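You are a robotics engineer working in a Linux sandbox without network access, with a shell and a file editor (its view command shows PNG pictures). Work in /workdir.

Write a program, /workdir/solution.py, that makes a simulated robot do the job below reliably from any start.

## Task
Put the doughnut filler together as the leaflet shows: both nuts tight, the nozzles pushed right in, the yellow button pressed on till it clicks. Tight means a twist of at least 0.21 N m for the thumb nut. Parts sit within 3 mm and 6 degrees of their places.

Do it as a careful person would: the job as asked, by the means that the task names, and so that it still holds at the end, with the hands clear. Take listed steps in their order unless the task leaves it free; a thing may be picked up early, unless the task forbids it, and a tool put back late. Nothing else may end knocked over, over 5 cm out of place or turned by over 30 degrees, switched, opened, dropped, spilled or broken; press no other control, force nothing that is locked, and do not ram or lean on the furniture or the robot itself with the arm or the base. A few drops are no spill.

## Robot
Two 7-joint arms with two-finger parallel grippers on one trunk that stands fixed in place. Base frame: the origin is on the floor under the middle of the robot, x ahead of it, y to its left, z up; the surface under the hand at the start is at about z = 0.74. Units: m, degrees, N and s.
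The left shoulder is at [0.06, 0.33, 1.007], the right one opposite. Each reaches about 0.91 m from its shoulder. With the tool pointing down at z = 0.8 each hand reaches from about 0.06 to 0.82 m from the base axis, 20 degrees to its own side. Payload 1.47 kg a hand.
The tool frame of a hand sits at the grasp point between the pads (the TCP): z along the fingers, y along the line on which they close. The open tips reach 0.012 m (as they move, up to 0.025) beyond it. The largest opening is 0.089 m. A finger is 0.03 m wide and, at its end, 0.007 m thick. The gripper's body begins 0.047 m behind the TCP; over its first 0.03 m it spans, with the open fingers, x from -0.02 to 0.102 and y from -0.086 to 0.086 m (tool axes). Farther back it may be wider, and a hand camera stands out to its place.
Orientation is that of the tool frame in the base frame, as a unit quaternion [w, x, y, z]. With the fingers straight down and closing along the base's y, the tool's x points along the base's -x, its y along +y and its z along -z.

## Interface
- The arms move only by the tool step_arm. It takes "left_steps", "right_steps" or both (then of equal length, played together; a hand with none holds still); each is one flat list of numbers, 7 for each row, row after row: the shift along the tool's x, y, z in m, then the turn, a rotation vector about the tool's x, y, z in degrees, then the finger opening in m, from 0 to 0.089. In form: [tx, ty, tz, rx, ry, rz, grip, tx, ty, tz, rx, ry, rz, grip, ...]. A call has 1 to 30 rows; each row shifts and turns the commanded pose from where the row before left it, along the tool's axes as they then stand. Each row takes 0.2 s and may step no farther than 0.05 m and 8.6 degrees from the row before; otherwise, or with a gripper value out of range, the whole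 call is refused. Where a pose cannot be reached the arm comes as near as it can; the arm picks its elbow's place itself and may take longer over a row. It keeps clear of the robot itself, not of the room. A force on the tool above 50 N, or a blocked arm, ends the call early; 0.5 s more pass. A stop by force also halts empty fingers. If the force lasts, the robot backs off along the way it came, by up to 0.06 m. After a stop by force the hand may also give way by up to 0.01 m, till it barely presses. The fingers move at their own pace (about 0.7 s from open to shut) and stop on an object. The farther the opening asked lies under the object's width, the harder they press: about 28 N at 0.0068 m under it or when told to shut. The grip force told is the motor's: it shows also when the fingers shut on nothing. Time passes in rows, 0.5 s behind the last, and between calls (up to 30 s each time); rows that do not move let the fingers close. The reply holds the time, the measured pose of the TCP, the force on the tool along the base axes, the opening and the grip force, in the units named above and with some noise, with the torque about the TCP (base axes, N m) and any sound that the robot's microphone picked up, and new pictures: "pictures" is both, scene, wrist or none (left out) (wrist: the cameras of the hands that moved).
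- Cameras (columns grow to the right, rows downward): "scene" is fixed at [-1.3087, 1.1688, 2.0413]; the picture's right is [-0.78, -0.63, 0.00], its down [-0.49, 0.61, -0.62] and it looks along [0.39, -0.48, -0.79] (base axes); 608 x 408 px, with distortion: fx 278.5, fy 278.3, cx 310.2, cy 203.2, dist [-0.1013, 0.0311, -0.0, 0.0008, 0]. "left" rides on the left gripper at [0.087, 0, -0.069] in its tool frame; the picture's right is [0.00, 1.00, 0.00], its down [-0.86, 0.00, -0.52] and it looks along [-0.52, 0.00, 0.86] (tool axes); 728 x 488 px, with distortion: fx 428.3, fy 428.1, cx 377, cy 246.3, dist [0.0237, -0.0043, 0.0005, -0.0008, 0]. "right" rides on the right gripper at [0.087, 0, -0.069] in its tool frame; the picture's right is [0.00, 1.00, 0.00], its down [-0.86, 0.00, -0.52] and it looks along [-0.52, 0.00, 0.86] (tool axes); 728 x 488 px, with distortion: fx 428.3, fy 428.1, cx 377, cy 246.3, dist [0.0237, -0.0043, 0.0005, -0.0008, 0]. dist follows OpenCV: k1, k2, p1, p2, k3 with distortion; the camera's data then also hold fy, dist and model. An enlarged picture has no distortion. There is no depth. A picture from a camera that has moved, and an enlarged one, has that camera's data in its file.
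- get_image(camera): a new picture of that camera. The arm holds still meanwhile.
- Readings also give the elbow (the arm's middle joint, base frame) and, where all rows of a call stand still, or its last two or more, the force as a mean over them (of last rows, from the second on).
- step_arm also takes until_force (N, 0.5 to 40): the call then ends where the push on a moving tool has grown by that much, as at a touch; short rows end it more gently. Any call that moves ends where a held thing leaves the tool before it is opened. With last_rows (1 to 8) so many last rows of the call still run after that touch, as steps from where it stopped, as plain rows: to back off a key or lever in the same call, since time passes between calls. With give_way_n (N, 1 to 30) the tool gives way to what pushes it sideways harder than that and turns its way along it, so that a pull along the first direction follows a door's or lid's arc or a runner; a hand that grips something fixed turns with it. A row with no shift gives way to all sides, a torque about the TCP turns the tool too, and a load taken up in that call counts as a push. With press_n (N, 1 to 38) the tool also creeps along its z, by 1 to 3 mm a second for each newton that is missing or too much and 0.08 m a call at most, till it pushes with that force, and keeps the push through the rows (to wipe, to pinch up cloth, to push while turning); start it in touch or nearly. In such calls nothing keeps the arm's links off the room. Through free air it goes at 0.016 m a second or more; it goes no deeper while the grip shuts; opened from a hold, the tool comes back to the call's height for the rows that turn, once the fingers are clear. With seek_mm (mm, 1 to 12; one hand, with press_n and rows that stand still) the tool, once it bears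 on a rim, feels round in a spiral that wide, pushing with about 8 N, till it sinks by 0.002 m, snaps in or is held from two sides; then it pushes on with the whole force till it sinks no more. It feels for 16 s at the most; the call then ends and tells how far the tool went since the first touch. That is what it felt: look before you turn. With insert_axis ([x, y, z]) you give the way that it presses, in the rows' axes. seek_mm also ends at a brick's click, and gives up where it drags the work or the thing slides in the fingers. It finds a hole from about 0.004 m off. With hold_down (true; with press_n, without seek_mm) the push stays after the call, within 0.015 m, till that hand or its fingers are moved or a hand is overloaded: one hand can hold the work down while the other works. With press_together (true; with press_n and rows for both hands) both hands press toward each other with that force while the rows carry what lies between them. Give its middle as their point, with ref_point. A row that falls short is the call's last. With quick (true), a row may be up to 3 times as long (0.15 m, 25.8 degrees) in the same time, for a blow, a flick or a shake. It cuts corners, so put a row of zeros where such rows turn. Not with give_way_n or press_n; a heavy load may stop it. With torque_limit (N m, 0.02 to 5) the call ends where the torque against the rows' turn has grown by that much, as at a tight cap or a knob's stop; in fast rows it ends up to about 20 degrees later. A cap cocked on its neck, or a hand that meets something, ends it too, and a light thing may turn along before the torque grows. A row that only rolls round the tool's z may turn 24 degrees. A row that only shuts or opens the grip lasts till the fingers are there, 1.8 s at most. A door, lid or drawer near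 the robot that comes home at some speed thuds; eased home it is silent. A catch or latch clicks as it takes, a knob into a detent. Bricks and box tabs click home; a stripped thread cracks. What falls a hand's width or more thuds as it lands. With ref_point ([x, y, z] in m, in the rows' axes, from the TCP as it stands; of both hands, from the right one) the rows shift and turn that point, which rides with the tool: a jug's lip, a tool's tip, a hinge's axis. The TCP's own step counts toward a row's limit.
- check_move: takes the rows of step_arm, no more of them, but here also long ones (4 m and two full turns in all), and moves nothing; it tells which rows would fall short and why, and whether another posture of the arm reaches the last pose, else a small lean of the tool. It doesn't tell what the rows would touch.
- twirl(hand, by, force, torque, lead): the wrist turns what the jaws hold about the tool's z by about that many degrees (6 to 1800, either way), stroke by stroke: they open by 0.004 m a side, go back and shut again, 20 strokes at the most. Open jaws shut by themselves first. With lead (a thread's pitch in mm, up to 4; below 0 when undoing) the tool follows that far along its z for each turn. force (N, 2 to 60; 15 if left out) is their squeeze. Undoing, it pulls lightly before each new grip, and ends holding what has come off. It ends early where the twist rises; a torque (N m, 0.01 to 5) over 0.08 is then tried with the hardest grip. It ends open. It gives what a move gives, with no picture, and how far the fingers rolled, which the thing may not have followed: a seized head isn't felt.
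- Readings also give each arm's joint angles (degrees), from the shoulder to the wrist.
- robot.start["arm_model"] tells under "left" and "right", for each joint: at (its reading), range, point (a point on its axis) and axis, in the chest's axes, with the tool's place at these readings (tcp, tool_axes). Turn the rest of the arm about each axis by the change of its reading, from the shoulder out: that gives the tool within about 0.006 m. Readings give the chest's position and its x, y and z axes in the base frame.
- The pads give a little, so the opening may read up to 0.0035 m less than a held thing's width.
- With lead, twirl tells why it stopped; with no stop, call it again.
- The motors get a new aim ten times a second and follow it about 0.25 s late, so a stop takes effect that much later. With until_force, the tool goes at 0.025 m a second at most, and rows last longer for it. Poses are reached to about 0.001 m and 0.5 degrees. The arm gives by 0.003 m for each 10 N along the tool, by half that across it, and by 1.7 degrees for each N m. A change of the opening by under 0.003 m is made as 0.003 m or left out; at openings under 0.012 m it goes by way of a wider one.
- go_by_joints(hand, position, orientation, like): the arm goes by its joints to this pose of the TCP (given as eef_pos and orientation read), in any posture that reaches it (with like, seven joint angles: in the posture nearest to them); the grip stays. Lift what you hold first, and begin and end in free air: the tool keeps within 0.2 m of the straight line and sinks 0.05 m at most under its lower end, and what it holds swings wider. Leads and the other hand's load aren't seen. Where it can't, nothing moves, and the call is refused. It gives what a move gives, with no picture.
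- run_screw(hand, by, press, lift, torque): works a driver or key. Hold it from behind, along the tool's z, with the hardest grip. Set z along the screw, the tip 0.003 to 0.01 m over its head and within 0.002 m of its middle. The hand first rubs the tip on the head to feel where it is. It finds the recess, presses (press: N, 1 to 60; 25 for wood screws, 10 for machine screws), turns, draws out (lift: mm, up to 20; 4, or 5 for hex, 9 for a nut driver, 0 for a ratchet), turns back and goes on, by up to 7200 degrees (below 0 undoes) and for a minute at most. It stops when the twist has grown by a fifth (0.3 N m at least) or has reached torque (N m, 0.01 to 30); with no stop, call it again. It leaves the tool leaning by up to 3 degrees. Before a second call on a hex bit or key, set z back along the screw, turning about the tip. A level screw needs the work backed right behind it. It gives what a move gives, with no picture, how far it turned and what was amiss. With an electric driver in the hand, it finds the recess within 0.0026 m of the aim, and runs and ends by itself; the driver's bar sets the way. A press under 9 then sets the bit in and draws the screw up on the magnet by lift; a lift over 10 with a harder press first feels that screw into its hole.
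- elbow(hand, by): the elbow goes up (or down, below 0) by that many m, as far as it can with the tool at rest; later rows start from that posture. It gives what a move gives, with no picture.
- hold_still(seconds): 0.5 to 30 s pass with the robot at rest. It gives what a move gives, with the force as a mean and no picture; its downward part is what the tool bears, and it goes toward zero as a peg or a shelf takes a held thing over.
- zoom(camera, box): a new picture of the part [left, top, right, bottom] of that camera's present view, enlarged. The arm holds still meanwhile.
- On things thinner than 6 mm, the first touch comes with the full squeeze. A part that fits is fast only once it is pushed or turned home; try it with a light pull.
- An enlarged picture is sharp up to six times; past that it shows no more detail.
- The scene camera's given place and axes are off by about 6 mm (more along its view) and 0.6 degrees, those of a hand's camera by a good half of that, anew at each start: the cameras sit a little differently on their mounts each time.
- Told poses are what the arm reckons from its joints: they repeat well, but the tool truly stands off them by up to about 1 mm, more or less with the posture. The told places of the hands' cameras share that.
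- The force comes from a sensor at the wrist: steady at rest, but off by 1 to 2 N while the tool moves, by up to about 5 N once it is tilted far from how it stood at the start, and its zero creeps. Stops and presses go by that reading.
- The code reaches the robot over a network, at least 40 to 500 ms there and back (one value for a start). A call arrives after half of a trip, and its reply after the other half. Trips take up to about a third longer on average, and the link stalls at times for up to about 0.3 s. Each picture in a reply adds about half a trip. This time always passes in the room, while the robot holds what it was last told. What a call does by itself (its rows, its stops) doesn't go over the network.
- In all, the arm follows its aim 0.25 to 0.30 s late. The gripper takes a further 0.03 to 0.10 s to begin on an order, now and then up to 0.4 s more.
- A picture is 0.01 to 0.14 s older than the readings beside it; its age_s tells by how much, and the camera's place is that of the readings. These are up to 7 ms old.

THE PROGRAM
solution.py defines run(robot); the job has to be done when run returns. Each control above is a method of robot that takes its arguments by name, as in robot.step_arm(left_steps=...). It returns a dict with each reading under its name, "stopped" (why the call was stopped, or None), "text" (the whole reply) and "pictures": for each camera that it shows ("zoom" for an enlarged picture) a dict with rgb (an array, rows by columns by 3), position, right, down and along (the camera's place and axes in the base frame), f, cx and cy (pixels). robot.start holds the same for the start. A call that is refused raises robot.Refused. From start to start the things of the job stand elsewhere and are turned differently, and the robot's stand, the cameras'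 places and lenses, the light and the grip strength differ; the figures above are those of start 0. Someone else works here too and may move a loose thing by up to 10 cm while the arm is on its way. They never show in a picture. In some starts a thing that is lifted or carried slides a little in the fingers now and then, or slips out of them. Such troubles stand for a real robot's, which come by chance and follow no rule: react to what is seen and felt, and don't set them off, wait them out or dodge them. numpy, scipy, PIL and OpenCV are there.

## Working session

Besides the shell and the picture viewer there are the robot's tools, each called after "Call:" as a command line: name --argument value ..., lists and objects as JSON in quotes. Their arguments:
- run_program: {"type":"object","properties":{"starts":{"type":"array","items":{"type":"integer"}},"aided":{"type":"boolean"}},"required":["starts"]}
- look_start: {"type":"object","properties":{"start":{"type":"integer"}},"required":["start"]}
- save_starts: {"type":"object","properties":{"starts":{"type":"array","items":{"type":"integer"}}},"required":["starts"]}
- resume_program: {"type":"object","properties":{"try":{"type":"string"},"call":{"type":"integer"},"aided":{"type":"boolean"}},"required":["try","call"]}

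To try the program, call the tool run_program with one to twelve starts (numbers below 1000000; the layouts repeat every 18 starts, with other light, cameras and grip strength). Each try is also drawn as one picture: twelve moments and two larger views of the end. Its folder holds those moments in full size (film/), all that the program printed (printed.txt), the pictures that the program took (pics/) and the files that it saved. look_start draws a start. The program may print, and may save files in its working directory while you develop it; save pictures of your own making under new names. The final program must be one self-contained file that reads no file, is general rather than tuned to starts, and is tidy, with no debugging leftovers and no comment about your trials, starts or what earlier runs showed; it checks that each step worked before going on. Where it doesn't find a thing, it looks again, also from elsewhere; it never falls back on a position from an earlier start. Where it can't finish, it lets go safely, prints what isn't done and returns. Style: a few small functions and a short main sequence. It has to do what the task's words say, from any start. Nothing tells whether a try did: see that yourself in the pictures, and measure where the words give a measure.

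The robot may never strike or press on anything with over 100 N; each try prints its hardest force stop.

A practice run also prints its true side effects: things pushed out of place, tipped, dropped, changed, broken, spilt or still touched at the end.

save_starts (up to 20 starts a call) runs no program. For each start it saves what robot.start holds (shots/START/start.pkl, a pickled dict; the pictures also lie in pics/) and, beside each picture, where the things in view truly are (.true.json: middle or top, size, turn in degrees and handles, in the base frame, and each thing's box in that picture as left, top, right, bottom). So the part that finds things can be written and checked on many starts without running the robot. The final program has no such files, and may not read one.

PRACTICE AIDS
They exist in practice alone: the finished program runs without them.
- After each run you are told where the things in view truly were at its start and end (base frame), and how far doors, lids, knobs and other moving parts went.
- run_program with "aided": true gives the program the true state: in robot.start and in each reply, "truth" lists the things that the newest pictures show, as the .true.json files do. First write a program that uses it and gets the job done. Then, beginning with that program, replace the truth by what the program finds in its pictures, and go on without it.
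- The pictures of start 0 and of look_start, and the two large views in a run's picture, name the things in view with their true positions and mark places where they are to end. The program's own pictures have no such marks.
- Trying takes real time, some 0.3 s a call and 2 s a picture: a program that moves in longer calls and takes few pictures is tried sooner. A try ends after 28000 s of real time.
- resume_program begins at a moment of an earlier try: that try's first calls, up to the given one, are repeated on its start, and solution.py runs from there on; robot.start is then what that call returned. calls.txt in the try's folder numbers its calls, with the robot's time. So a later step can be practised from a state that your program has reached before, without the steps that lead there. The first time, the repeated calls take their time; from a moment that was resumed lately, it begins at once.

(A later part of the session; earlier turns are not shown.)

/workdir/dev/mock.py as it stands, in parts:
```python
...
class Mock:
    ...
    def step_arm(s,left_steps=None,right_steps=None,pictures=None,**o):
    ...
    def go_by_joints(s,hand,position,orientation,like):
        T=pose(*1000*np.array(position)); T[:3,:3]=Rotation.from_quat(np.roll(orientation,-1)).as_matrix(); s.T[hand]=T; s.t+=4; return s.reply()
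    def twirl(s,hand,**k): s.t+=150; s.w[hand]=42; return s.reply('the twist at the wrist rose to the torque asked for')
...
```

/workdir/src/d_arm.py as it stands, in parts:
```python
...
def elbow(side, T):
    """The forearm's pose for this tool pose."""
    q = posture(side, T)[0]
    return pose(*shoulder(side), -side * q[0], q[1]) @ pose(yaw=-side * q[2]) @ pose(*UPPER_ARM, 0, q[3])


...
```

```bash
cd /workdir; cat src/e_survey.py; tail -60 runs/034_start234/calls.txt | cut -c1-260
```

```text
# ---------------------------------------------------------------- the worktop

SWING_MARGIN, CARRY_MARGIN = 65, 24
DOUBTFUL, LIKELY, SURE = 0.33, 0.52, 0.68       # how credible a match in the pictures is
LEANS = [(0, 0), (14, 0), (-14, 0), (28, 0), (-28, 0), (0, 22), (0, -22)]   # how a long part may lie across something


class Bench:
    """The two arms and what is known of the things in front of them."""

    def __init__(self, robot):
        self.arms = [Arm(robot, "left"), Arm(robot, "right")]
        self.parts = make_parts()
        self.boards = make_boards()
        self.machine = [self.parts["base"]]
        self.found = set()                      # what has been searched for and found during this step
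        self.tried, self.shunned = [], []       # this step's grips as (arm, tool pose), and those not to be repeated
        self.keep_out = [Body([Cone(85, TABLE, 85, 1100)], pose(*shoulder(arm.side)[:2])) for arm in self.arms]

    def things(self, *without):
        return [b for b in (*self.parts.values(), *self.boards) if b.pose is not None and b not in without]

    def spot(self, share, back):
        """A point of the table, this share of the way from one board to the other and so far behind their middles."""
        return carry((1 - share) * self.boards[0].pose + share * self.boards[1].pose, np.array([0, back, 0]))

    def arms_near(self, point):
        return sorted(self.arms, key=lambda arm: norm(shoulder(arm.side) - point))

    def ceiling(self, *without):
        return max(body.top() for body in self.things(*without)) if self.things() else TABLE + 150

    def above(self, T, load, hold, margin):
        """T raised till the hand and its load are this much higher than everything on the table."""
        lowest = carry(T, gripper(0).hull)[:, 2].min()
        if load:
            lowest = min(lowest, carry(T @ hold, load.hull)[:, 2].min())
        return shifted(T, [0, 0, max(0, self.ceiling(load) + margin - lowest)])

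    def aloft(self, arm, T, load=None, hold=None, margin=SWING_MARGIN):
        """The pose above T, drawn in toward the shoulder as far as needed; None if out of reach."""
        T = self.above(T, load, hold, margin)
        inward = unit((shoulder(arm.side) - T[:3, 3]) * [1, 1, 0])
        for distance in range(0, 200, 25):
            if posture(arm.side, shifted(T, inward * distance))[1] < 3:
                return shifted(T, inward * distance)
        return None

    def rise(self, arm):
        high = self.aloft(arm, arm.aim, arm.load, arm.hold)
        if high is not None and high[2, 3] > arm.aim[2, 3] + 5:
            arm.go(high, 20 if arm.load else 35)

    def park(self, arm):
        spot = pose(290, 500 * arm.side, 1110, 90 * arm.side) @ DOWN
        if arm.off(spot) > 10:
            self.rise(arm)
            arm.swing(spot)

    def swing_over(self, arm, T):
        """Brings the tool high over T by way of the free air, with the other arm out of the way."""
        self.park(self.arms[arm is self.arms[0]])
        self.rise(arm)
        high = self.aloft(arm, T, arm.load, arm.hold)
        if high is None:
            raise NoWay(f"the {arm.hand} hand cannot get over that place")
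        if arm.off(high) > 3:
            arm.swing(high)

    def low_way(self, arm, T):
        """Poses on the straight way to over T that keep the hand and its load just clear of what lies below."""
        ground = relief([(body, body.pose) for body in self.things(arm.load) + self.keep_out])
        ground = np.maximum(cv2.dilate(ground, np.ones((7, 7))), TABLE + BOARD_TOP) + CARRY_MARGIN
        roll = arm.side * (arm.reply[arm.hand + "_joint angles"][6] - posture(arm.side, T)[0][6])
        poses, hand = [arm.aim] + arm.path(T, 18, roll), gripper(arm.grasp.width)
        needs = [U[2, 3] + (ground + relief([(hand, U), (arm.load, U @ arm.hold)], -1)).max() for U in poses]
        rows = np.arange(len(poses))
        heights = np.max([need - 25 * np.maximum(abs(rows - row) - 1, 0) for row, need in enumerate(needs)], axis=0)
        heights = np.max([heights, arm.aim[2, 3] - 25 * rows, T[2, 3] - 25 * rows[::-1]], axis=0)
        return [shifted(U, (height - U[2, 3]) * UP) for U, height in zip(poses, heights)]

    def carry_over(self, arm, T):
        """Carries the load over T, slowly and low down; by the joints only where that way is out of reach."""
        self.park(self.arms[arm is self.arms[0]])
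        if posture(arm.side, T)[1] < np.inf:
            poses = self.low_way(arm, T)
            if all(posture(arm.side, U)[1] < np.inf for U in poses):
                arm.go(poses[0], 15)
                if DROP(arm, poses): return  #DEV
                arm.follow(poses[1:])
                if 8 < arm.off(poses[-1]) < 40:
                    note("  carry short %.1f" % arm.off(poses[-1]), odd(arm))  #DEV
                    arm.follow(arm.path(poses[-1], 10))
                note("  carried", np.array([U[2, 3] - TABLE for U in poses]).round()[::3], "off %.1f" % arm.off(poses[-1]), odd(arm), np.array(arm.reply[arm.hand + "_joint angles"]))  #DEV
                if arm.off(poses[-1]) < 8:
                    return
        note("  carry by joints")  #DEV
        self.swing_over(arm, T)

    def travel(self, arm, T):
        self.swing_over(arm, T)
        arm.go(T)

    def look_at(self, arm, target, turns, height=1050):
        """Pictures of a spot with the hand turned these ways; ways out of reach are left out."""
        views = []
        for turn in turns:
            T = arm.viewpoint(np.array(target, float), turn * arm.side, max(height, self.ceiling() + 95))
            if T is not None:
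                with contextlib.suppress(NoWay):
                    self.swing_over(arm, T)
                    views.append(arm.look())
        return views


def survey(bench):
    """Finds the boards and the base, calibrates the hand cameras on them, and notes the parts' rests."""
    views, boards = {arm: [] for arm in bench.arms}, []
    for x in (540, 720):
        for arm, y in itertools.product(bench.arms, (60, 330, 600)):
            views[arm] += bench.look_at(arm, (x, y * arm.side, TABLE), [-60], 1110)
        boards = blue_boards(sum(views.values(), []))
        if len(boards) == 2:
            break
    else:
        raise Setback("the drying boards were not found")
    for arm, board in list(zip(bench.arms, boards))[::-1]:
        views[arm] += bench.look_at(arm, board[:3, 3], (-135, -50, 50, 135))
    read_survey(bench, views)


def laden_board(bench, board, rests):
    """A board with its parts on their rests, as one body."""
    solids = board.solids[:1]
    for name, rest in rests.items():
        for solid in map(copy.copy, bench.parts[name].solids):
            solid.at = rest @ solid.at
            solids.append(solid)
    return Body(solids, spacing=6)


def read_survey(bench, views):
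    laden = [laden_board(bench, *pair) for pair in zip(bench.boards, RESTS)]
    roughs = blue_boards(sum(views.values(), []))
    for arm, rough in zip(bench.arms, roughs):
        places = [rough @ pose(yaw=half + turn) for half in (0, 180) for turn in (-6, -3, 0, 3, 6)]
        options = [(*scan(body, views[arm][-4:], places, 30, 10)[0], body) for body in laden if body.pose is None]
        _, place, body = max(options, key=lambda option: option[0])
        body.pose = scan(body, views[arm][-4:], [place @ pose(yaw=turn) for turn in range(-2, 3)], 9, 3)[0][1]
        calibrate([body], views[arm])
    base, middle = bench.parts["base"], pose(*(laden[0].pose + laden[1].pose)[:3, 3] / 2)
    best = clearest(sum(views.values(), []), middle[:3, 3], 3)
    base.pose = scan(base, best, [middle @ pose(yaw=yaw) for yaw in range(0, 360, 5)], 160, 8)[0][1]
    fit([base], best)
    for arm in bench.arms:
        calibrate(laden, views[arm])
    for board, body, rests in zip(bench.boards, laden, RESTS):
        board.pose = body.pose
        for name, rest in rests.items():
            bench.parts[name].pose = body.pose @ rest
    bench.keep_out.append(leaflet_room(laden[0].pose))


def clearest(views, point, count):
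    """The views that show most of the table round a point."""
    around = point + np.array([(x, y, 20) for x in range(-120, 121, 30) for y in range(-120, 121, 30)])
    return sorted(views, key=lambda view: -view.pick(view.open, view.project(around)).mean())[:count]


def lies(part, spot, tilt, step, lean=np.eye(4)):
    """The poses in which a part can rest on a level spot with this tilt, `step` degrees apart."""
    rest = lean @ pose(roll=tilt)
    turns = [0] if part.ways > 2 and abs(rest[2, 2]) > 0.999 else range(0, 360, step)
    rest = shifted(rest, -np.r_[carry(rest, part.middle)[:2], carry(rest, part.hull)[:, 2].min()])
    return [pose(*spot, turn) @ rest for turn in turns]


def laid_flat(part, ground):
    """The part's pose on the level ground below it, if it lies nearly like that; else None."""
    under = ground[tuple(cell(carry(part.pose, part.hull)).T[::-1])]
    spot = np.r_[part.centre()[:2], under[np.abs(under - carry(part.pose, part.hull)[:, 2].min()).argmin()]]
    places = [place for tilt in part.tilts for place in lies(part, spot, tilt, 2)]
    axes = slice(2, 3) if part.ways > 2 else slice(0, 3)
    best = min(places, key=lambda place: norm((place - part.pose)[:3, axes]))
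    near = norm((best - part.pose)[:3, axes]) < 0.15 and norm(carry(best, part.middle) - part.centre()) < 10
    return best if near else None


def has_its_hue(part, views):
    """Whether the pictures show the part's colour where it is taken to be."""
    inner = carry(part.pose, part.middle + 0.8 * (part.hull - part.middle))
    seen = np.concatenate([hues(view.pick(view.rgb, view.project(inner))) for view in views])
    return part.hue is None or np.mean(np.abs(seen - part.hue) < 20) > 0.2


def settle(part, place, views, others, ground):
    """Fits a part from a rough pose; returns how credible the outcome is, from 0 to about 1, and the pose."""
    def credit(slack):
        quality = np.nan_to_num(fit([part], views, slack, others))
        FEAT.append((quality, likeness(part, views, part.pose, part.pose[None], 1.5)[0], clearance(part, part.pose, others), slack[2] == 0, has_its_hue(part, views), part.pose))  #DEV
        return (quality + likeness(part, views, part.pose, part.pose[None], 1.5)[0]) / 2 * has_its_hue(part, views)

    part.pose = place
    fit([part], views, LOOSE / 2, others)
    found = [(credit(LOOSE / 4) * (clearance(part, part.pose, others) < 4), part.pose)]
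    part.pose = laid_flat(part, ground)
    if part.pose is not None:
        found.append((credit(FLAT / 2) + 0.1, part.pose))
    return max(found, key=lambda item: item[0])


def pick_out(bench, part, views, spot):
    """Searches the pictures for a part round a spot; returns the best match's credibility and pose."""
    last, others = part.pose, bench.things(part, *(bench.machine if part in bench.machine else ()))
    ground = np.maximum(relief([(body, body.pose) for body in others]), TABLE)
    ground = cv2.morphologyEx(ground, cv2.MORPH_OPEN, np.ones((4, 4)))
    seats = [seat_of(bench, step) for step in STEPS if step.part == part.name]
    rests = [board.pose @ rests[part.name] for board, rests in zip(bench.boards, RESTS) if part.name in rests]
    found = [settle(part, place, views, others, ground) for place in [last, *seats, *rests]]
    note("  find known", part.name, [v.index for v in views], np.array([f[0] for f in found]))  #DEV
    FEAT.append(None)  #DEV
    if max(credit for credit, _ in found) < SURE:
        for view in views:
            view.ignore(others, bench.keep_out[2:])
        leans = LEANS if 40 < part.radius < 120 else LEANS[:1]
        places = [place for tilt, lean in itertools.product(part.tilts, leans)
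                  for place in lies(part, spot, tilt, 8 if part.radius > 60 else 12, pose(0, 0, 0, 0, *lean))]
        guesses = scan(part, views, places, 140, 7 if part.radius < 60 else 10, ground)
        guesses = [climb(part, views, place) for place in spread_out(part, guesses, 30)]
        guesses.sort(key=lambda item: -item[0])
        for place in spread_out(part, guesses, 6):
            credit, settled = settle(part, place, views, others, ground)
            found.append((credit + np.clip(0.04 * (2 + clearance(part, settled, others)), -0.2, 0), settled))
            note("  find", "%.2f %.2f" % ([s for s, p in guesses if p is place][0], found[-1][0]), carry(settled, part.middle), desc(settled)[3:], "%.1f" % clearance(part, settled, others))  #DEV
    part.pose = last
    return max(found, key=lambda item: item[0])


def spread_out(part, ranked, count):
    """The first poses of a ranked list, with no more than a sixth of them at any one spot."""
    chosen = []
    for _, place in ranked:
        if sum(norm(carry(place - other, part.middle)[:2]) < 15 for other in chosen) <= count // 6:
            chosen.append(place)
        if len(chosen) == count:
            break
    return chosen


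def search_spot(bench, part, spot, turns):
    spot = np.r_[spot[:2], TABLE + BOARD_TOP]
    arm = bench.arms_near(spot)[0]
    if not arm.load:
        arm.grip(WIDE)
    views = bench.look_at(arm, spot, turns, 1000)
    FINDS.append(dict(part=part.name, views=[v.index for v in views], spot=spot, last=part.pose))  #DEV
    return pick_out(bench, part, views, spot) if views else (0, part.pose)


def find(bench, part):
    """Looks for a part round the spot where it was last, and then all over the table.

    A match counts the less, the farther off it is and the more often a grip there has come to nothing.
    """
    last, matches = part.pose, []
    spots = [bench.spot(share, back) for share in np.linspace(-0.2, 1.2, 5) for back in (-100, 100, 280)]
    for count, spot in enumerate([part.centre()] + sorted(spots, key=lambda spot: norm(spot - part.centre()))):
        part.pose = last
        credit, part.pose = search_spot(bench, part, spot, (-90, 0, 90))
        if credit > DOUBTFUL and (credit < LIKELY or norm((part.centre() - spot)[:2]) > 70):
            credit, part.pose = search_spot(bench, part, part.centre(), (-135, -45, 45, 135))
        note("  FIND", part.name, "%.2f" % credit, "round", spot[:2], "at", part.centre(), desc(part.pose)[3:])  #DEV
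        if credit > DOUBTFUL:
            misses = sum(norm(T[:3, 3] - part.centre()) < part.radius + 20 for _, T in bench.tried[1:])
            matches.append((credit - norm(part.centre() - carry(last, part.middle)) / 4000 - 0.06 * misses, part.pose))
        if any(worth > LIKELY - 0.04 - 0.025 * count for worth, _ in matches):
            break
    _, part.pose = max(matches, key=lambda match: match[0], default=(0, last))
    if not matches:
        raise Setback(f"the {part.name} was not found")
    bench.found.add(part)
    for rider in bench.machine[1:] if part is bench.machine[0] else ():
        rider.pose = part.pose @ inv(last) @ rider.pose
215 681.6 s step_arm
216 683.7 s step_arm
217 733.6 s twirl
218 734.8 s step_arm
219 785.0 s twirl
220 786.2 s step_arm
221 825.9 s twirl
222 828.0 s step_arm
223 829.2 s step_arm
224 830.4 s step_arm
225 831.6 s step_arm
226 833.2 s step_arm
227 834.4 s step_arm
228 835.6 s step_arm
229 836.8 s step_arm
230 838.0 s step_arm
231 839.1 s step_arm
232 840.3 s step_arm
233 841.5 s step_arm
234 842.7 s step_arm
235 843.9 s step_arm
236 845.0 s step_arm
237 846.2 s step_arm
238 847.4 s step_arm
239 848.6 s step_arm
240 849.8 s step_arm
241 851.0 s step_arm
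242 852.2 s step_arm
243 853.4 s step_arm
244 854.6 s step_arm
245 855.8 s step_arm
246 856.9 s step_arm
247 858.1 s step_arm
248 859.3 s step_arm
249 860.5 s step_arm
250 861.7 s step_arm
251 862.8 s step_arm
252 864.0 s step_arm
253 865.2 s step_arm
254 866.4 s step_arm
255 867.6 s step_arm
256 868.8 s step_arm
257 869.9 s step_arm
258 871.1 s step_arm
259 872.3 s step_arm
260 873.5 s step_arm
261 874.7 s step_arm
262 875.9 s step_arm
263 877.0 s step_arm
264 878.2 s step_arm
265 879.4 s step_arm
266 880.6 s step_arm
267 881.8 s step_arm
268 882.9 s step_arm
269 884.1 s step_arm
270 885.3 s step_arm
271 886.5 s step_arm
272 887.7 s step_arm
273 888.9 s step_arm
274 890.0 s step_arm
```

View /workdir/runs/034_start234/film/11_890s.png

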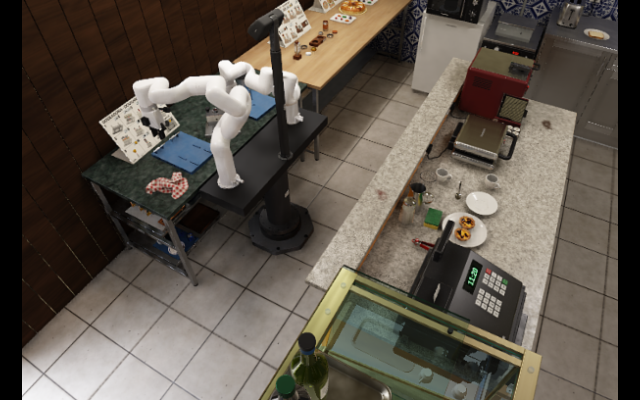

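```bash
cd /workdir; cp solution.py dev/final_034.py; cp -r src src_bak_034; cat > solution.py <<'EOF'
import numpy as np
def run(robot):
    print(robot.start["text"])
    print("----check up")
    r = robot.check_move(right_steps=[0,0,-0.017,0,0,0,0.03]*3)
    print(r["text"])
    r = robot.step_arm(right_steps=[0,0,-0.017,0,0,0,0.03]*3, pictures="both")
    print(r["text"])
    for by in (0.03, -0.03):
        try:
            r = robot.elbow(hand="right", by=by)
            print("ELBOW", by, r["text"])
        except robot.Refused as e:
            print("refused", e)
        r = robot.check_move(right_steps=[0,0,-0.017,0,0,0,0.03]*3)
        print(r["text"])
EOF
sed -n 195,222p runs/034_start234/calls.txt; grep -n twirl runs/034_start235/calls.txt; cat runs/034_start235/printed.txt; cat runs/034_start224/printed.txt
```

```text
195 543.4 s step_arm
196 593.3 s twirl
197 594.5 s step_arm
198 645.2 s twirl
199 646.4 s step_arm
200 648.1 s step_arm
201 649.3 s step_arm
202 652.2 s step_arm
203 655.3 s go_by_joints
204 660.2 s go_by_joints
205 662.0 s step_arm
206 663.1 s step_arm
207 664.6 s step_arm
208 667.0 s step_arm
209 669.0 s step_arm
210 670.1 s step_arm
211 672.4 s step_arm
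212 673.6 s step_arm
213 677.4 s step_arm
214 678.5 s step_arm
215 681.6 s step_arm
216 683.7 s step_arm
217 733.6 s twirl
218 734.8 s step_arm
219 785.0 s twirl
220 786.2 s step_arm
221 825.9 s twirl
222 828.0 s step_arm
271:271 673.0 s twirl
273:273 724.4 s twirl
291:291 825.8 s twirl
293:293 875.2 s twirl
308:308 935.3 s twirl
323:323 1029.0 s twirl
325:325 1108.1 s twirl
327:327 1143.7 s twirl
337:337 1205.7 s twirl
339:339 1218.9 s twirl
valve: the valve slipped out of the fingers
sleeve: the sleeve does not go on
nut 2: the nut 2 did not get tight (the arm was blocked (arm near the robot's body); the commanded pose is now the measured one)
nut 2: the nut 2 did not get tight (the arm was blocked (arm near the robot's body); the commanded pose is now the measured one)
nozzle 2: the nozzle 2 slipped out of the fingers
nozzle 2: no hand can get at the nozzle 2
nozzle 2: no hand can get at the nozzle 2
nozzle 2: no hand can get at the nozzle 2
nozzle 2: no hand can get at the nozzle 2
hopper: the hopper is not where it was
hopper: the fingers met something on the way to the hopper
```

Call:
resume_program --try "034_start234" --call 221

```text
start 234: the program ran to its end; ended at 833 s after 6 calls; force stops 0; side effects: none; picture: runs/035_start234/film.png
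truly, at the start (base frame, m): doughnut filler base middle [0.385, -0.032, 0.804], turned -142.0 degrees; drip pan middle [0.275, -0.278, 0.772], turned -94.0 degrees; pump block middle [0.5, 0.26, 0.783], turned -92.0 degrees; green sleeve middle [0.343, -0.414, 0.778], turned -94.0 degrees; gasket middle [0.312, 0.265, 0.771], turned -92.0 degrees; head plate middle [0.404, 0.263, 0.782], turned -92.0 degrees; custard hopper middle [0.499, -0.414, 0.817], turned -94.0 degrees; hopper lid middle [0.509, -0.275, 0.78], turned -94.0 degrees; plunger middle [0.407, -0.368, 0.792], turned -94.0 degrees; filling nozzle middle [0.582, 0.327, 0.779], turned -2.0 degrees; filling nozzle middle [0.579, 0.199, 0.779], turned -2.0 degrees; thumb nut middle [0.355, -0.244, 0.77], turned -94.0 degrees; thumb nut middle [0.35, -0.319, 0.77], turned -94.0 degrees; plunger button middle [0.41, -0.288, 0.776], turned -94.0 degrees; drying board middle [0.399, -0.337, 0.751], turned -94.0 degrees; drying board middle [0.44, 0.262, 0.761], turned -92.0 degrees
truly, at the end (base frame, m): doughnut filler base middle [0.385, -0.032, 0.804], turned -142.0 degrees; drip pan middle [0.36, 0.0, 0.778], turned -142.0 degrees; pump block middle [0.408, -0.064, 0.821], turned -143.0 degrees; green sleeve middle [0.378, -0.088, 0.842], turned -143.0 degrees; gasket middle [0.41, -0.063, 0.843], turned -142.0 degrees; head plate middle [0.408, -0.064, 0.857], turned -142.0 degrees; custard hopper middle [0.499, -0.414, 0.817], turned -94.0 degrees; hopper lid middle [0.509, -0.275, 0.78], turned -94.0 degrees; plunger middle [0.407, -0.368, 0.792], turned -94.0 degrees; filling nozzle middle [0.583, 0.327, 0.779], turned -2.0 degrees; filling nozzle middle [0.579, 0.199, 0.779], turned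 -2.0 degrees; thumb nut middle [0.471, -0.016, 0.87], turned 142.0 degrees; thumb nut middle [0.348, -0.112, 0.869], turned -13.0 degrees; plunger button middle [0.41, -0.288, 0.776], turned -94.0 degrees; drying board middle [0.399, -0.337, 0.751], turned -94.0 degrees; checked napkin middle [0.342, 0.533, 0.758], its own corners [[0.418, 0.596, 0.741], [0.347, 0.54, 0.741], [0.391, 0.427, 0.741], [0.231, 0.581, 0.741]], 29% lying open
ion: [0.002, 0.078, 0.997, -0.003]
right_ft_force: [-0.1, -0.8, 0.2]
right_moment: [0.11, 0.0, 0.01]
right_width: 0.0296
right_grasp_force: 0.1
right_joint angles: [-49.9, -71.7, 69.5, 139.2, 62.6, 88.7, 176.8]
right_elbow: [-0.078, -0.0901, 1.1159]
right hand out of reach, approached as far as the arm can: row 1 (row 1: the arm would meet the robot's body; short by 0.017 m and 0.0 degrees)
right joints allow a turn about the tool's z of: [0.0, -360.0]
chest position: [0.0001, 0.0001, 1.0073]
chest axes: [[1.0, 0.0, 0.0], [0.0, 1.0, 0.0], [0.0, 0.0, 1.0]]
ELBOW 0.03 time_s: 830.2
left_eef_pos: [0.2904, 0.4998, 1.1103]
left_orientation: [-0.001, -0.707, 0.708, 0.0]
left_ft_force: [0.7, -0.3, -0.2]
left_moment: [0.05, 0.11, 0.0]
left_width: 0.0422
left_grasp_force: 0.1
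left_joint angles: [-32.1, -36.2, -2.8, 125.3, -1.6, 91.1, -124.5]
left_elbow: [-0.0521, 0.2631, 1.2739]
right_eef_pos: [0.3468, -0.1121, 0.8986]
right_orientation: [0.002, 0.078, 0.997, -0.003]
right_ft_force: [-0.1, -0.8, 0.0]
right_moment: [0.11, -0.02, 0.01]
right_width: 0.0296
right_grasp_force: 0.1
right_joint angles: [-49.9, -71.7, 69.5, 139.2, 62.6, 88.7, 176.8]
right_elbow: [-0.078, -0.0901, 1.1159]
right hand out of reach, approached as far as the arm can: row 1
chest position: [0.0001, 0.0001, 1.0073]
chest axes: [[1.0, 0.0, 0.0], [0.0, 1.0, 0.0], [0.0, 0.0, 1.0]]
right hand would fall short: row 1, 2, 3 (row 1: the arm would meet the robot's body; short by 0.017 m and 0.0 degrees; another posture of the arm reaches the last pose)
ELBOW -0.03 time_s: 831.9
left_eef_pos: [0.2904, 0.4998, 1.1103]
left_orientation: [-0.001, -0.707, 0.708, 0.0]
left_ft_force: [0.8, -0.3, -0.3]
left_moment: [0.04, 0.12, -0.01]
left_width: 0.0422
left_grasp_force: 0.1
left_joint angles: [-32.1, -36.2, -2.8, 125.3, -1.6, 91.1, -124.5]
left_elbow: [-0.0521, 0.2631, 1.2739]
right_eef_pos: [0.3468, -0.1121, 0.8986]
right_orientation: [0.001, 0.078, 0.997, -0.003]
right_ft_force: [0.2, -0.6, -0.1]
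right_moment: [0.09, 0.03, 0.01]
right_width: 0.0296
right_grasp_force: 0.1
right_joint angles: [-49.9, -71.7, 69.5, 139.2, 62.6, 88.7, 176.8]
right_elbow: [-0.078, -0.0901, 1.1159]
right hand out of reach, approached as far as the arm can: row 1
chest position: [0.0001, 0.0001, 1.0073]
chest axes: [[1.0, 0.0, 0.0], [0.0, 1.0, 0.0], [0.0, 0.0, 1.0]]
right hand would fall short: row 1, 2, 3 (row 1: the arm would meet the robot's body; short by 0.017 m and 0.0 degrees; another posture of the arm reaches the last pose)
```

```bash
cd /workdir; head -40 runs/035_start234/printed.txt | cut -c1-300; ls runs/035_start234/pics; grep -h "twirled" runs/0[23]*/printed.txt | tail -30 | cut -c1-420; cat src/z_dev.py; cat dev/mk.py
```

```text
time_s: 825.9
left_eef_pos: [0.2904, 0.4998, 1.1103]
left_orientation: [-0.001, -0.707, 0.708, 0.0]
left_ft_force: [0.7, -0.4, -0.1]
left_moment: [0.06, 0.12, -0.01]
left_width: 0.0422
left_grasp_force: 0.1
left_joint angles: [-32.1, -36.2, -2.8, 125.3, -1.6, 91.1, -124.5]
left_elbow: [-0.0521, 0.2631, 1.2739]
right_eef_pos: [0.3469, -0.1121, 0.8986]
right_orientation: [0.002, 0.078, 0.997, -0.003]
right_ft_force: [-0.1, -0.6, 0.4]
right_moment: [0.09, -0.01, 0.01]
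right_width: 0.0289
right_grasp_force: 27.9
right_joint angles: [-49.9, -71.7, 69.5, 139.2, 62.6, 88.7, 176.8]
right_elbow: [-0.078, -0.0901, 1.1159]
chest position: [0.0001, 0.0001, 1.0073]
chest axes: [[1.0, 0.0, 0.0], [0.0, 1.0, 0.0], [0.0, 0.0, 1.0]]
fingers rolled: 305.0
strokes: 10
stopped: the arm has no room for the strokes
----check up
right hand would fall short: row 1, 2, 3 (row 1: the arm would meet the robot's body; short by 0.017 m and 0.0 degrees; another posture of the arm reaches the last pose)
time_s: 828.4
left_eef_pos: [0.2904, 0.4998, 1.1103]
left_orientation: [-0.001, -0.707, 0.708, 0.0]
left_ft_force: [0.9, -0.4, -0.3]
left_moment: [0.06, 0.13, -0.01]
left_width: 0.0422
left_grasp_force: 0.1
left_joint angles: [-32.1, -36.2, -2.8, 125.3, -1.6, 91.1, -124.5]
left_elbow: [-0.0521, 0.2631, 1.2739]
right_eef_pos: [0.3468, -0.1121, 0.8986]
right_orientation: [0.002, 0.078, 0.997, -0.003]
right_ft_force: [-0.1, -0.8, 0.2]
right_moment: [0.11, 0.0, 0.01]
right_width: 0.0296
right_grasp_force: 0.1
right_joint angles: [-49.9, -71.7, 69.5, 139.2, 62.6, 88.7, 176.8]
267_right.json
267_right.png
267_scene.json
267_scene.png
[198 572s]   twirled fingers rolled: 720.0 | strokes: 5 at [ 0.8  0.  -6.8] 42.8 [ 0.   0.3 -0.2]
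[200 594s]   twirled fingers rolled: 26.0 | strokes: 2 | stopped: the twist at the wrist rose to the torque asked for at [ 0.5  0.3 -7.3] 42.8 [-0.1  0.3 -0.2]
[218 678s]   twirled fingers rolled: 720.0 | strokes: 5 at [ 0.7 -1.  -2.8] 42.0 [ 0.6  0.  -0.3]
[220 728s]   twirled fingers rolled: 720.0 | strokes: 5 at [-0.3 -1.9 -5. ] 42.0 [ 0.1  0.  -0.3]
[222 778s]   twirled fingers rolled: 720.0 | strokes: 5 at [ 0.5 -1.1 -7.2] 42.0 [ 0.3  0.2 -0.1]
[224 791s]   twirled fingers rolled: 10.0 | strokes: 2 | stopped: the twist at the wrist rose to the torque asked for at [ 0.1  0.  -7.2] 42.0 [ 0.6  0.2 -0.2]
[194 496s]   twirled fingers rolled: 720.0 | strokes: 5 at [ 1.1 -0.4 -1.9] 42.9 [ 0.1  0.3 -0.1]
[196 547s]   twirled fingers rolled: 720.0 | strokes: 5 at [-0.5 -0.3 -4.1] 42.9 [ 0.2  0.1 -0.1]
[198 597s]   twirled fingers rolled: 720.0 | strokes: 5 at [ 0.1  0.2 -6.3] 42.9 [ 0.3  0.3 -0.2]
[200 618s]   twirled fingers rolled: 1.0 | strokes: 2 | stopped: the twist at the wrist rose to the torque asked for at [-0.1  0.3 -7.2] 42.9 [ 0.1  0.2 -0.2]
[218 692s]   twirled fingers rolled: 720.0 | strokes: 5 at [-0.1  0.2 -2.4] 42.1 [-0.4  0.8 -0.1]
[220 741s]   twirled fingers rolled: 720.0 | strokes: 5 at [-0.4  0.9 -3.7] 42.1 [-0.7  0.9 -0.2]
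[222 791s]   twirled fingers rolled: 720.0 | strokes: 5 at [-0.2  0.5 -6.4] 42.1 [-0.6  1.   0. ]
[224 804s]   twirled fingers rolled: 7.0 | strokes: 2 | stopped: the twist at the wrist rose to the torque asked for at [-0.1 -0.3 -7.3] 42.1 [-0.5  1.  -0.1]
[154 347s]   twirled fingers rolled: 720.0 | strokes: 5 at [ 0.5  0.5 -2. ] 42.0 [-0.2  0.1  0.2]
[156 398s]   twirled fingers rolled: 720.0 | strokes: 5 at [ 0.2  0.  -5.4] 42.0 [0.  0.2 0.1]
[158 448s]   twirled fingers rolled: 720.0 | strokes: 5 at [ 0.3  0.4 -7.7] 42.0 [-0.1  0.   0.2]
[160 470s]   twirled fingers rolled: 7.0 | strokes: 2 | stopped: the twist at the wrist rose to the torque asked for at [-0.2  0.4 -6.2] 42.0 [-0.2  0.   0.2]
[178 549s]   twirled fingers rolled: 720.0 | strokes: 6 at [ 0.4  0.7 -2.6] 42.8 [-0.1 -0.1  0.2]
[180 600s]   twirled fingers rolled: 720.0 | strokes: 6 at [ 0.3  0.2 -3.7] 42.8 [ 0.1 -0.2  0.4]
[182 652s]   twirled fingers rolled: 720.0 | strokes: 6 at [ 0.4  0.2 -6.8] 42.8 [ 0.  -0.1  0.2]
[184 666s]   twirled fingers rolled: 36.0 | strokes: 2 | stopped: the twist at the wrist rose to the torque asked for at [-1.2  0.1 -7.8] 42.8 [ 0.  -0.2  0.4]
[177 449s]   twirled fingers rolled: 720.0 | strokes: 5 at [ 0.5 -0.2 -2.1] 42.1 [0.5 0.3 0.5]
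[179 499s]   twirled fingers rolled: 720.0 | strokes: 5 at [ 0.1 -0.7 -4.5] 42.1 [0.4 0.6 0.2]
[181 548s]   twirled fingers rolled: 720.0 | strokes: 5 at [ 0.1 -0.3 -7.6] 42.1 [0.4 0.3 0.1]
[183 569s]   twirled fingers rolled: 10.0 | strokes: 2 | stopped: the twist at the wrist rose to the torque asked for at [-0.1 -0.3 -5.6] 42.1 [0.6 0.5 0.2]
[201 653s]   twirled fingers rolled: 720.0 | strokes: 6 at [ 1.2 -0.8 -1.3] 42.1 [0.7 0.7 0.2]
[203 704s]   twirled fingers rolled: 720.0 | strokes: 6 at [ 0.   0.  -4.4] 42.1 [0.7 1.  0.2]
[205 754s]   twirled fingers rolled: 720.0 | strokes: 6 at [ 0.8 -0.3 -5.7] 42.1 [0.4 0.9 0.2]
[207 767s]   twirled fingers rolled: 1.0 | strokes: 2 | stopped: the twist at the wrist rose to the torque asked for at [ 0.1  0.2 -7.4] 42.1 [0.2 0.8 0. ]


# ---- dev only
import pickle, time, traceback
np.set_printoptions(precision=2, suppress=True, linewidth=200)
LOG = []; FEAT = []; FINDS = []
def desc(T):
    import warnings; warnings.simplefilter('ignore')
    return np.r_[T[:3, 3], Rotation.from_matrix(T[:3, :3]).as_euler('ZYX', degrees=True)]
_look = Arm.look
def look(self):
    v = _look(self)
    pic = dict(self.reply['pictures'][self.hand]); pic['rgb'] = None
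    LOG.append(dict(hand=self.hand, pic=pic, pose=self.pose, width=self.width, mount=self.mount.copy(), t=self.reply['time_s'],
                    load=self.load and self.load.name, hold=self.hold, seen=self.seen, truth=self.reply.get('truth'),
                    poses={n: p.pose for n, p in BENCH[0].parts.items()}, boards=[b.pose for b in BENCH[0].boards], machine=[p.name for p in BENCH[0].machine]))
    v.index = len(LOG) - 1
    if self.reply.get('truth'): note('    TRUTH', [(t['name'][-6:], [round(1000 * x) for x in t['centre']], t['yaw'], t['tilt'], t['foot_top_z']) for t in self.reply['truth'] if t['name'] in ('gasket', 'head plate', 'pump block')])
    return v
def odd(arm):
    return ' | '.join(l for l in arm.reply['text'].splitlines() if not l.startswith(('left_', 'right_', 'chest', 'time_s')) and 'joints allow' not in l)
Arm.look = look
BENCH = []
_init = Bench.__init__
def init(self, robot): _init(self, robot); BENCH[:] = [self]
Bench.__init__ = init
def save_log(): pickle.dump(LOG, open('log.pkl', 'wb')); pickle.dump(FINDS, open('finds.pkl', 'wb'))
NOTES = []
def note(*a):
    if not NOTES: NOTES.append(open('notes.txt', 'w'))
    print('[%d %.0fs]' % (CALLS[0], NOW[0]), *a, flush=True, file=NOTES[0])
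CALLS, NOW, CKPT = [0], [0.0], {}
class Counted:
    def __init__(s, robot): s._r = robot; s.start = robot.start; s.Refused = robot.Refused
    def __getattr__(s, n):
        f = getattr(s._r, n)
        def g(**k):
            CALLS[0] += 1
            r = f(**k); NOW[0] = r.get('time_s', NOW[0])
            if 'left_eef_pos' in r: s.last = CALLS[0]
            return r
        return g
def checkpoint(bench, name):
    CKPT[name] = dict(call=CALLS[0], poses={n: p.pose for n, p in bench.parts.items()}, boards=[b.pose for b in bench.boards],
                      machine=[p.name for p in bench.machine], arms=[(a.mount.copy(), a.opening, a.load and a.load.name, a.hold) for a in bench.arms])
    pickle.dump(CKPT, open('ckpt.pkl', 'wb')); save_log(); note('==', name, time.strftime('%H:%M:%S'), 'cpu %.0f' % time.process_time())
def restore(bench, c):
    CALLS[0] = c['call']
    for n, T in c['poses'].items(): bench.parts[n].pose = T
    for b, T in zip(bench.boards, c['boards']): b.pose = T
    bench.machine = [bench.parts[n] for n in c['machine']]
    for a, (m, o, l, h) in zip(bench.arms, c['arms']): a.mount[:] = m; a.opening = o; a.load = l and bench.parts[l]; a.hold = h
RESUME = None
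def label(step): return step.part + 'b' * (step is STEPS[8])
# usage: mk.py driver [UPTO] [run ckptname]
import sys,glob,pickle,base64,subprocess
src=''.join(open(f).read() for f in sorted(glob.glob('/workdir/src/[a-y]_*.py')))
if sys.argv[1]=='final':
    src=''.join(l for l in src.splitlines(True) if not l.rstrip().endswith('#DEV'))
else:
    src+=open('/workdir/src/z_dev.py').read()+open(f'/workdir/dev/{sys.argv[1]}.py').read()
    src+=f"\nUPTO={sys.argv[2] if len(sys.argv)>2 else 99}\n"
    if len(sys.argv)>3:
        c=pickle.load(open(glob.glob(f'/workdir/runs/{sys.argv[3]}*/ckpt.pkl')[0],'rb'))[sys.argv[4]]; c['name']=sys.argv[4]
        src+=f"import base64\nRESUME=pickle.loads(base64.b64decode({base64.b64encode(pickle.dumps(c))!r}))\n"
        print('resume at call',c['call'])
open('/workdir/solution.py','w').write(src)
subprocess.run(['python3','-c','import solution'],cwd='/workdir')
```

```bash
cd /workdir; cat > solution.py <<'EOF'
import numpy as np
def odd(r): return ' | '.join(l for l in r['text'].splitlines() if not l.startswith(('left_', 'right_', 'chest', 'time_s')))
def st(tag, r): print(tag, r['right_eef_pos'], r['right_joint angles'], r['right_elbow'], r['right_ft_force'], r['right_width'], odd(r))
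def run(robot):
    st('start', robot.start)
    st('open', robot.step_arm(right_steps=[0,0,0,0,0,0,0.045]))
    for i in range(6):
        for s in (1,-1):
            row=[0.]*6+[0.045]; row[i]=s*(0.003 if i<3 else 3)
            print(i, s, robot.check_move(right_steps=row)['text'])
    print(robot.check_move(right_steps=[0,0,0,0,0,-20,0.045]*3+[0,0,-0.017,0,0,0,0.045]*3)['text'])
    print(robot.check_move(right_steps=[0,0,-0.004,0,0,-8,0.045]*10)['text'])
    try:
        r = robot.go_by_joints(hand='right', position=[0.3469,-0.1121,0.96], orientation=[0.002,0.078,0.997,-0.003], like=robot.start['right_joint angles'])
        st('joints', r)
        r = robot.elbow(hand='right', by=0.2); st('elbow', r)
    except robot.Refused as e: print('refused', e)
EOF
```

```text
(no output)
```

Call:
resume_program --try "034_start234" --call 221

```text
start 234: the program ran to its end; ended at 836 s after 17 calls; force stops 0; side effects: none; picture: runs/036_start234/film.png
truly, at the start (base frame, m): doughnut filler base middle [0.385, -0.032, 0.804], turned -142.0 degrees; drip pan middle [0.275, -0.278, 0.772], turned -94.0 degrees; pump block middle [0.5, 0.26, 0.783], turned -92.0 degrees; green sleeve middle [0.343, -0.414, 0.778], turned -94.0 degrees; gasket middle [0.312, 0.265, 0.771], turned -92.0 degrees; head plate middle [0.404, 0.263, 0.782], turned -92.0 degrees; custard hopper middle [0.499, -0.414, 0.817], turned -94.0 degrees; hopper lid middle [0.509, -0.275, 0.78], turned -94.0 degrees; plunger middle [0.407, -0.368, 0.792], turned -94.0 degrees; filling nozzle middle [0.582, 0.327, 0.779], turned -2.0 degrees; filling nozzle middle [0.579, 0.199, 0.779], turned -2.0 degrees; thumb nut middle [0.355, -0.244, 0.77], turned -94.0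 degrees; thumb nut middle [0.35, -0.319, 0.77], turned -94.0 degrees; plunger button middle [0.41, -0.288, 0.776], turned -94.0 degrees; drying board middle [0.399, -0.337, 0.751], turned -94.0 degrees; drying board middle [0.44, 0.262, 0.761], turned -92.0 degrees
truly, at the end (base frame, m): doughnut filler base middle [0.385, -0.032, 0.804], turned -142.0 degrees; drip pan middle [0.36, 0.0, 0.778], turned -142.0 degrees; pump block middle [0.408, -0.064, 0.821], turned -143.0 degrees; red valve middle [0.436, -0.044, 0.839], turned -97.0 degrees; green sleeve middle [0.378, -0.088, 0.842], turned -143.0 degrees; head plate middle [0.408, -0.064, 0.857], turned -142.0 degrees; custard hopper middle [0.499, -0.414, 0.817], turned -94.0 degrees; hopper lid middle [0.509, -0.275, 0.78], turned -94.0 degrees; plunger middle [0.407, -0.368, 0.792], turned -94.0 degrees; filling nozzle middle [0.583, 0.327, 0.779], turned -2.0 degrees; filling nozzle middle [0.579, 0.199, 0.779], turned -2.0 degrees; thumb nut middle [0.471, -0.016, 0.87], turned 142.0 degrees; thumb nut middle [0.348, -0.112, 0.869], turned -13.0 degrees; plunger button middle [0.41, -0.288, 0.776], turned -94.0 degrees; drying board middle [0.399, -0.337, 0.751], turned -94.0 degrees; checked napkin middle [0.342, 0.533, 0.758], its own corners [[0.418, 0.596, 0.741], [0.347, 0.54, 0.741], [0.391, 0.427, 0.741], [0.231, 0.581, 0.741]], 29% lying open
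start [0.3469, -0.1121, 0.8986] [-49.9, -71.7, 69.5, 139.2, 62.6, 88.7, 176.8] [-0.078, -0.0901, 1.1159] [-0.1, -0.6, 0.4] 0.0289 fingers rolled: 305.0 | strokes: 10 | stopped: the arm has no room for the strokes
open [0.3468, -0.1121, 0.8986] [-49.9, -71.7, 69.5, 139.2, 62.6, 88.7, 176.8] [-0.078, -0.0901, 1.1159] [-0.2, -0.5, -0.1] 0.0444 right joints allow a turn about the tool's z of: [0.0, -360.0]
0 1 right hand would fall short: row 1 (row 1: the arm would meet the robot's body; short by 0.003 m and 0.0 degrees; another posture of the arm reaches the last pose)
0 -1 right hand would fall short: row 1 (row 1: the arm would meet the robot's body; short by 0.003 m and 0.0 degrees; another posture of the arm reaches the last pose)
1 1 right hand would fall short: row 1 (row 1: the arm would meet the robot's body; short by 0.003 m and 0.0 degrees; another posture of the arm reaches the last pose)
1 -1 right hand would fall short: row 1 (row 1: the arm would meet the robot's body; short by 0.003 m and 0.0 degrees; another posture of the arm reaches the last pose)
2 1 right hand would fall short: row 1 (row 1: the arm would meet the robot's body; short by 0.003 m and 0.0 degrees; another posture of the arm reaches the last pose)
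2 -1 right hand would fall short: row 1 (row 1: the arm would meet the robot's body; short by 0.003 m and 0.0 degrees; another posture of the arm reaches the last pose)
3 1 right hand would fall short: row 1 (row 1: the arm would meet the robot's body; short by 0.0 m and 3.0 degrees; another posture of the arm reaches the last pose)
3 -1 every row is in reach
4 1 every row is in reach
4 -1 right hand would fall short: row 1 (row 1: the arm would meet the robot's body; short by 0.0 m and 3.0 degrees; another posture of the arm reaches the last pose)
5 1 right hand would fall short: row 1 (row 1: the arm would meet the robot's body; short by 0.0 m and 3.0 degrees; another posture of the arm reaches the last pose)
5 -1 every row is in reach
every row is in reach
every row is in reach
joints [0.3465, -0.1121, 0.9599] [-54.0, -74.8, 60.6, 132.9, 58.4, 99.5, 175.4] [-0.0648, -0.08, 1.1083] [-0.1, -0.4, 0.0] 0.0444 
elbow [0.3466, -0.1121, 0.9597] [-54.0, -74.7, 60.7, 132.8, 58.3, 99.5, 175.4] [-0.0652, -0.08, 1.1091] [-0.2, -0.6, 0.1] 0.0444 right hand out of reach, approached as far as the arm can: row 1
```

```bash
cd /workdir; cat > solution.py <<'EOF'
import numpy as np
def odd(r): return ' | '.join(l for l in r['text'].splitlines() if not l.startswith(('left_', 'right_', 'chest', 'time_s')))
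def st(tag, r): print(tag, r['time_s'], r['right_eef_pos'], r['right_orientation'], r['right_joint angles'], r['right_elbow'], r['right_ft_force'], r['right_width'], odd(r))
def run(robot):
    st('start', robot.start)
    for i in range(4):
        st('twirl', robot.twirl(hand='right', by=360, force=20, torque=0.3, lead=1.25))
        if i >= 1:
            st('elbow', robot.elbow(hand='right', by=0.15))
EOF
```

```text
(no output)
```

Call:
resume_program --try "034_start234" --call 216

```text
start 234: the program ran to its end; ended at 802 s after 7 calls; force stops 0; side effects: none; picture: runs/037_start234/film.png
truly, at the start (base frame, m): doughnut filler base middle [0.385, -0.032, 0.804], turned -142.0 degrees; drip pan middle [0.275, -0.278, 0.772], turned -94.0 degrees; pump block middle [0.5, 0.26, 0.783], turned -92.0 degrees; green sleeve middle [0.343, -0.414, 0.778], turned -94.0 degrees; gasket middle [0.312, 0.265, 0.771], turned -92.0 degrees; head plate middle [0.404, 0.263, 0.782], turned -92.0 degrees; custard hopper middle [0.499, -0.414, 0.817], turned -94.0 degrees; hopper lid middle [0.509, -0.275, 0.78], turned -94.0 degrees; plunger middle [0.407, -0.368, 0.792], turned -94.0 degrees; filling nozzle middle [0.582, 0.327, 0.779], turned -2.0 degrees; filling nozzle middle [0.579, 0.199, 0.779], turned -2.0 degrees; thumb nut middle [0.355, -0.244, 0.77], turned -94.0 degrees; thumb nut middle [0.35, -0.319, 0.77], turned -94.0 degrees; plunger button middle [0.41, -0.288, 0.776], turned -94.0 degrees; drying board middle [0.399, -0.337, 0.751], turned -94.0 degrees; drying board middle [0.44, 0.262, 0.761], turned -92.0 degrees
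truly, at the end (base frame, m): doughnut filler base middle [0.385, -0.032, 0.804], turned -142.0 degrees; drip pan middle [0.36, 0.0, 0.778], turned -142.0 degrees; pump block middle [0.408, -0.064, 0.821], turned -143.0 degrees; red valve middle [0.436, -0.044, 0.839], turned -97.0 degrees; green sleeve middle [0.378, -0.088, 0.842], turned -143.0 degrees; gasket middle [0.41, -0.063, 0.843], turned -142.0 degrees; head plate middle [0.408, -0.064, 0.857], turned -142.0 degrees; custard hopper middle [0.499, -0.414, 0.817], turned -94.0 degrees; hopper lid middle [0.509, -0.275, 0.78], turned -94.0 degrees; filling nozzle middle [0.583, 0.327, 0.779], turned -2.0 degrees; filling nozzle middle [0.579, 0.199, 0.779], turned -2.0 degrees; thumb nut middle [0.471, -0.016, 0.87], turned 142.0 degrees; thumb nut middle [0.348, -0.112, 0.87], turned -68.0 degrees; plunger button middle [0.41, -0.288, 0.776], turned -94.0 degrees; drying board middle [0.399, -0.337, 0.751], turned -94.0 degrees; checked napkin middle [0.342, 0.533, 0.758], its own corners [[0.418, 0.596, 0.741], [0.347, 0.54, 0.741], [0.391, 0.427, 0.741], [0.231, 0.581, 0.741]], 29% lying open
start 683.7 [0.3482, -0.112, 0.9036] [-0.002, 0.947, -0.321, 0.001] [17.7, -17.1, 19.0, 144.7, 7.0, 51.6, 68.9] [0.018, -0.3251, 1.3019] [-0.3, -0.1, 0.2] 0.0289 right joints allow a turn about the tool's z of: [150.0, -260.0] | stopped in row 5 (right hand): the force on the tool changed by as much as was asked; the commanded pose now lies on the row's line, as far along as the tool got
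twirl 711.8 [0.3478, -0.1117, 0.9031] [0.001, 0.945, -0.326, 0.002] [-2.6, -20.6, 38.7, 144.4, 15.7, 52.9, 62.8] [-0.0028, -0.2939, 1.2961] [-0.4, -0.6, -0.6] 0.0429 fingers rolled: 360.0 | strokes: 4
twirl 740.1 [0.3481, -0.1116, 0.9017] [0.001, 0.945, -0.326, 0.007] [-2.7, -20.8, 39.1, 144.7, 15.5, 52.4, 63.2] [-0.004, -0.2939, 1.295] [-0.3, -0.4, -0.1] 0.0429 fingers rolled: 360.0 | strokes: 4
elbow 741.6 [0.3482, -0.1117, 0.9018] [0.002, 0.945, -0.326, 0.008] [14.9, -17.5, 22.1, 145.0, 7.3, 51.1, 69.7] [0.015, -0.3221, 1.3011] [-0.3, -0.6, -0.3] 0.0429 right hand out of reach, approached as far as the arm can: row 1
twirl 770.5 [0.3466, -0.1108, 0.9011] [0.001, 0.944, -0.33, 0.011] [-2.7, -21.2, 39.5, 145.1, 15.6, 51.9, 63.8] [-0.007, -0.2929, 1.2951] [-0.5, -0.7, -0.1] 0.0429 fingers rolled: 360.0 | strokes: 4
elbow 772.0 [0.3466, -0.1108, 0.9008] [0.001, 0.944, -0.33, 0.011] [14.2, -17.8, 23.3, 145.4, 7.5, 50.7, 70.3] [0.0131, -0.3211, 1.3011] [-0.3, -0.3, 0.2] 0.0429 right hand out of reach, approached as far as the arm can: row 1
twirl 800.8 [0.3478, -0.1115, 0.8994] [0.007, 0.943, -0.334, 0.008] [5.4, -18.3, 31.6, 144.7, 10.6, 51.6, 68.0] [0.0078, -0.307, 1.2991] [0.1, -0.5, -0.4] 0.0429 fingers rolled: 360.0 | strokes: 4
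elbow 802.1 [0.3478, -0.1115, 0.8994] [0.007, 0.943, -0.334, 0.008] [5.4, -18.3, 31.6, 144.7, 10.6, 51.6, 68.1] [0.0078, -0.307, 1.2991] [-0.1, -0.7, -0.2] 0.0429 right hand out of reach, approached as far as the arm can: row 1
```

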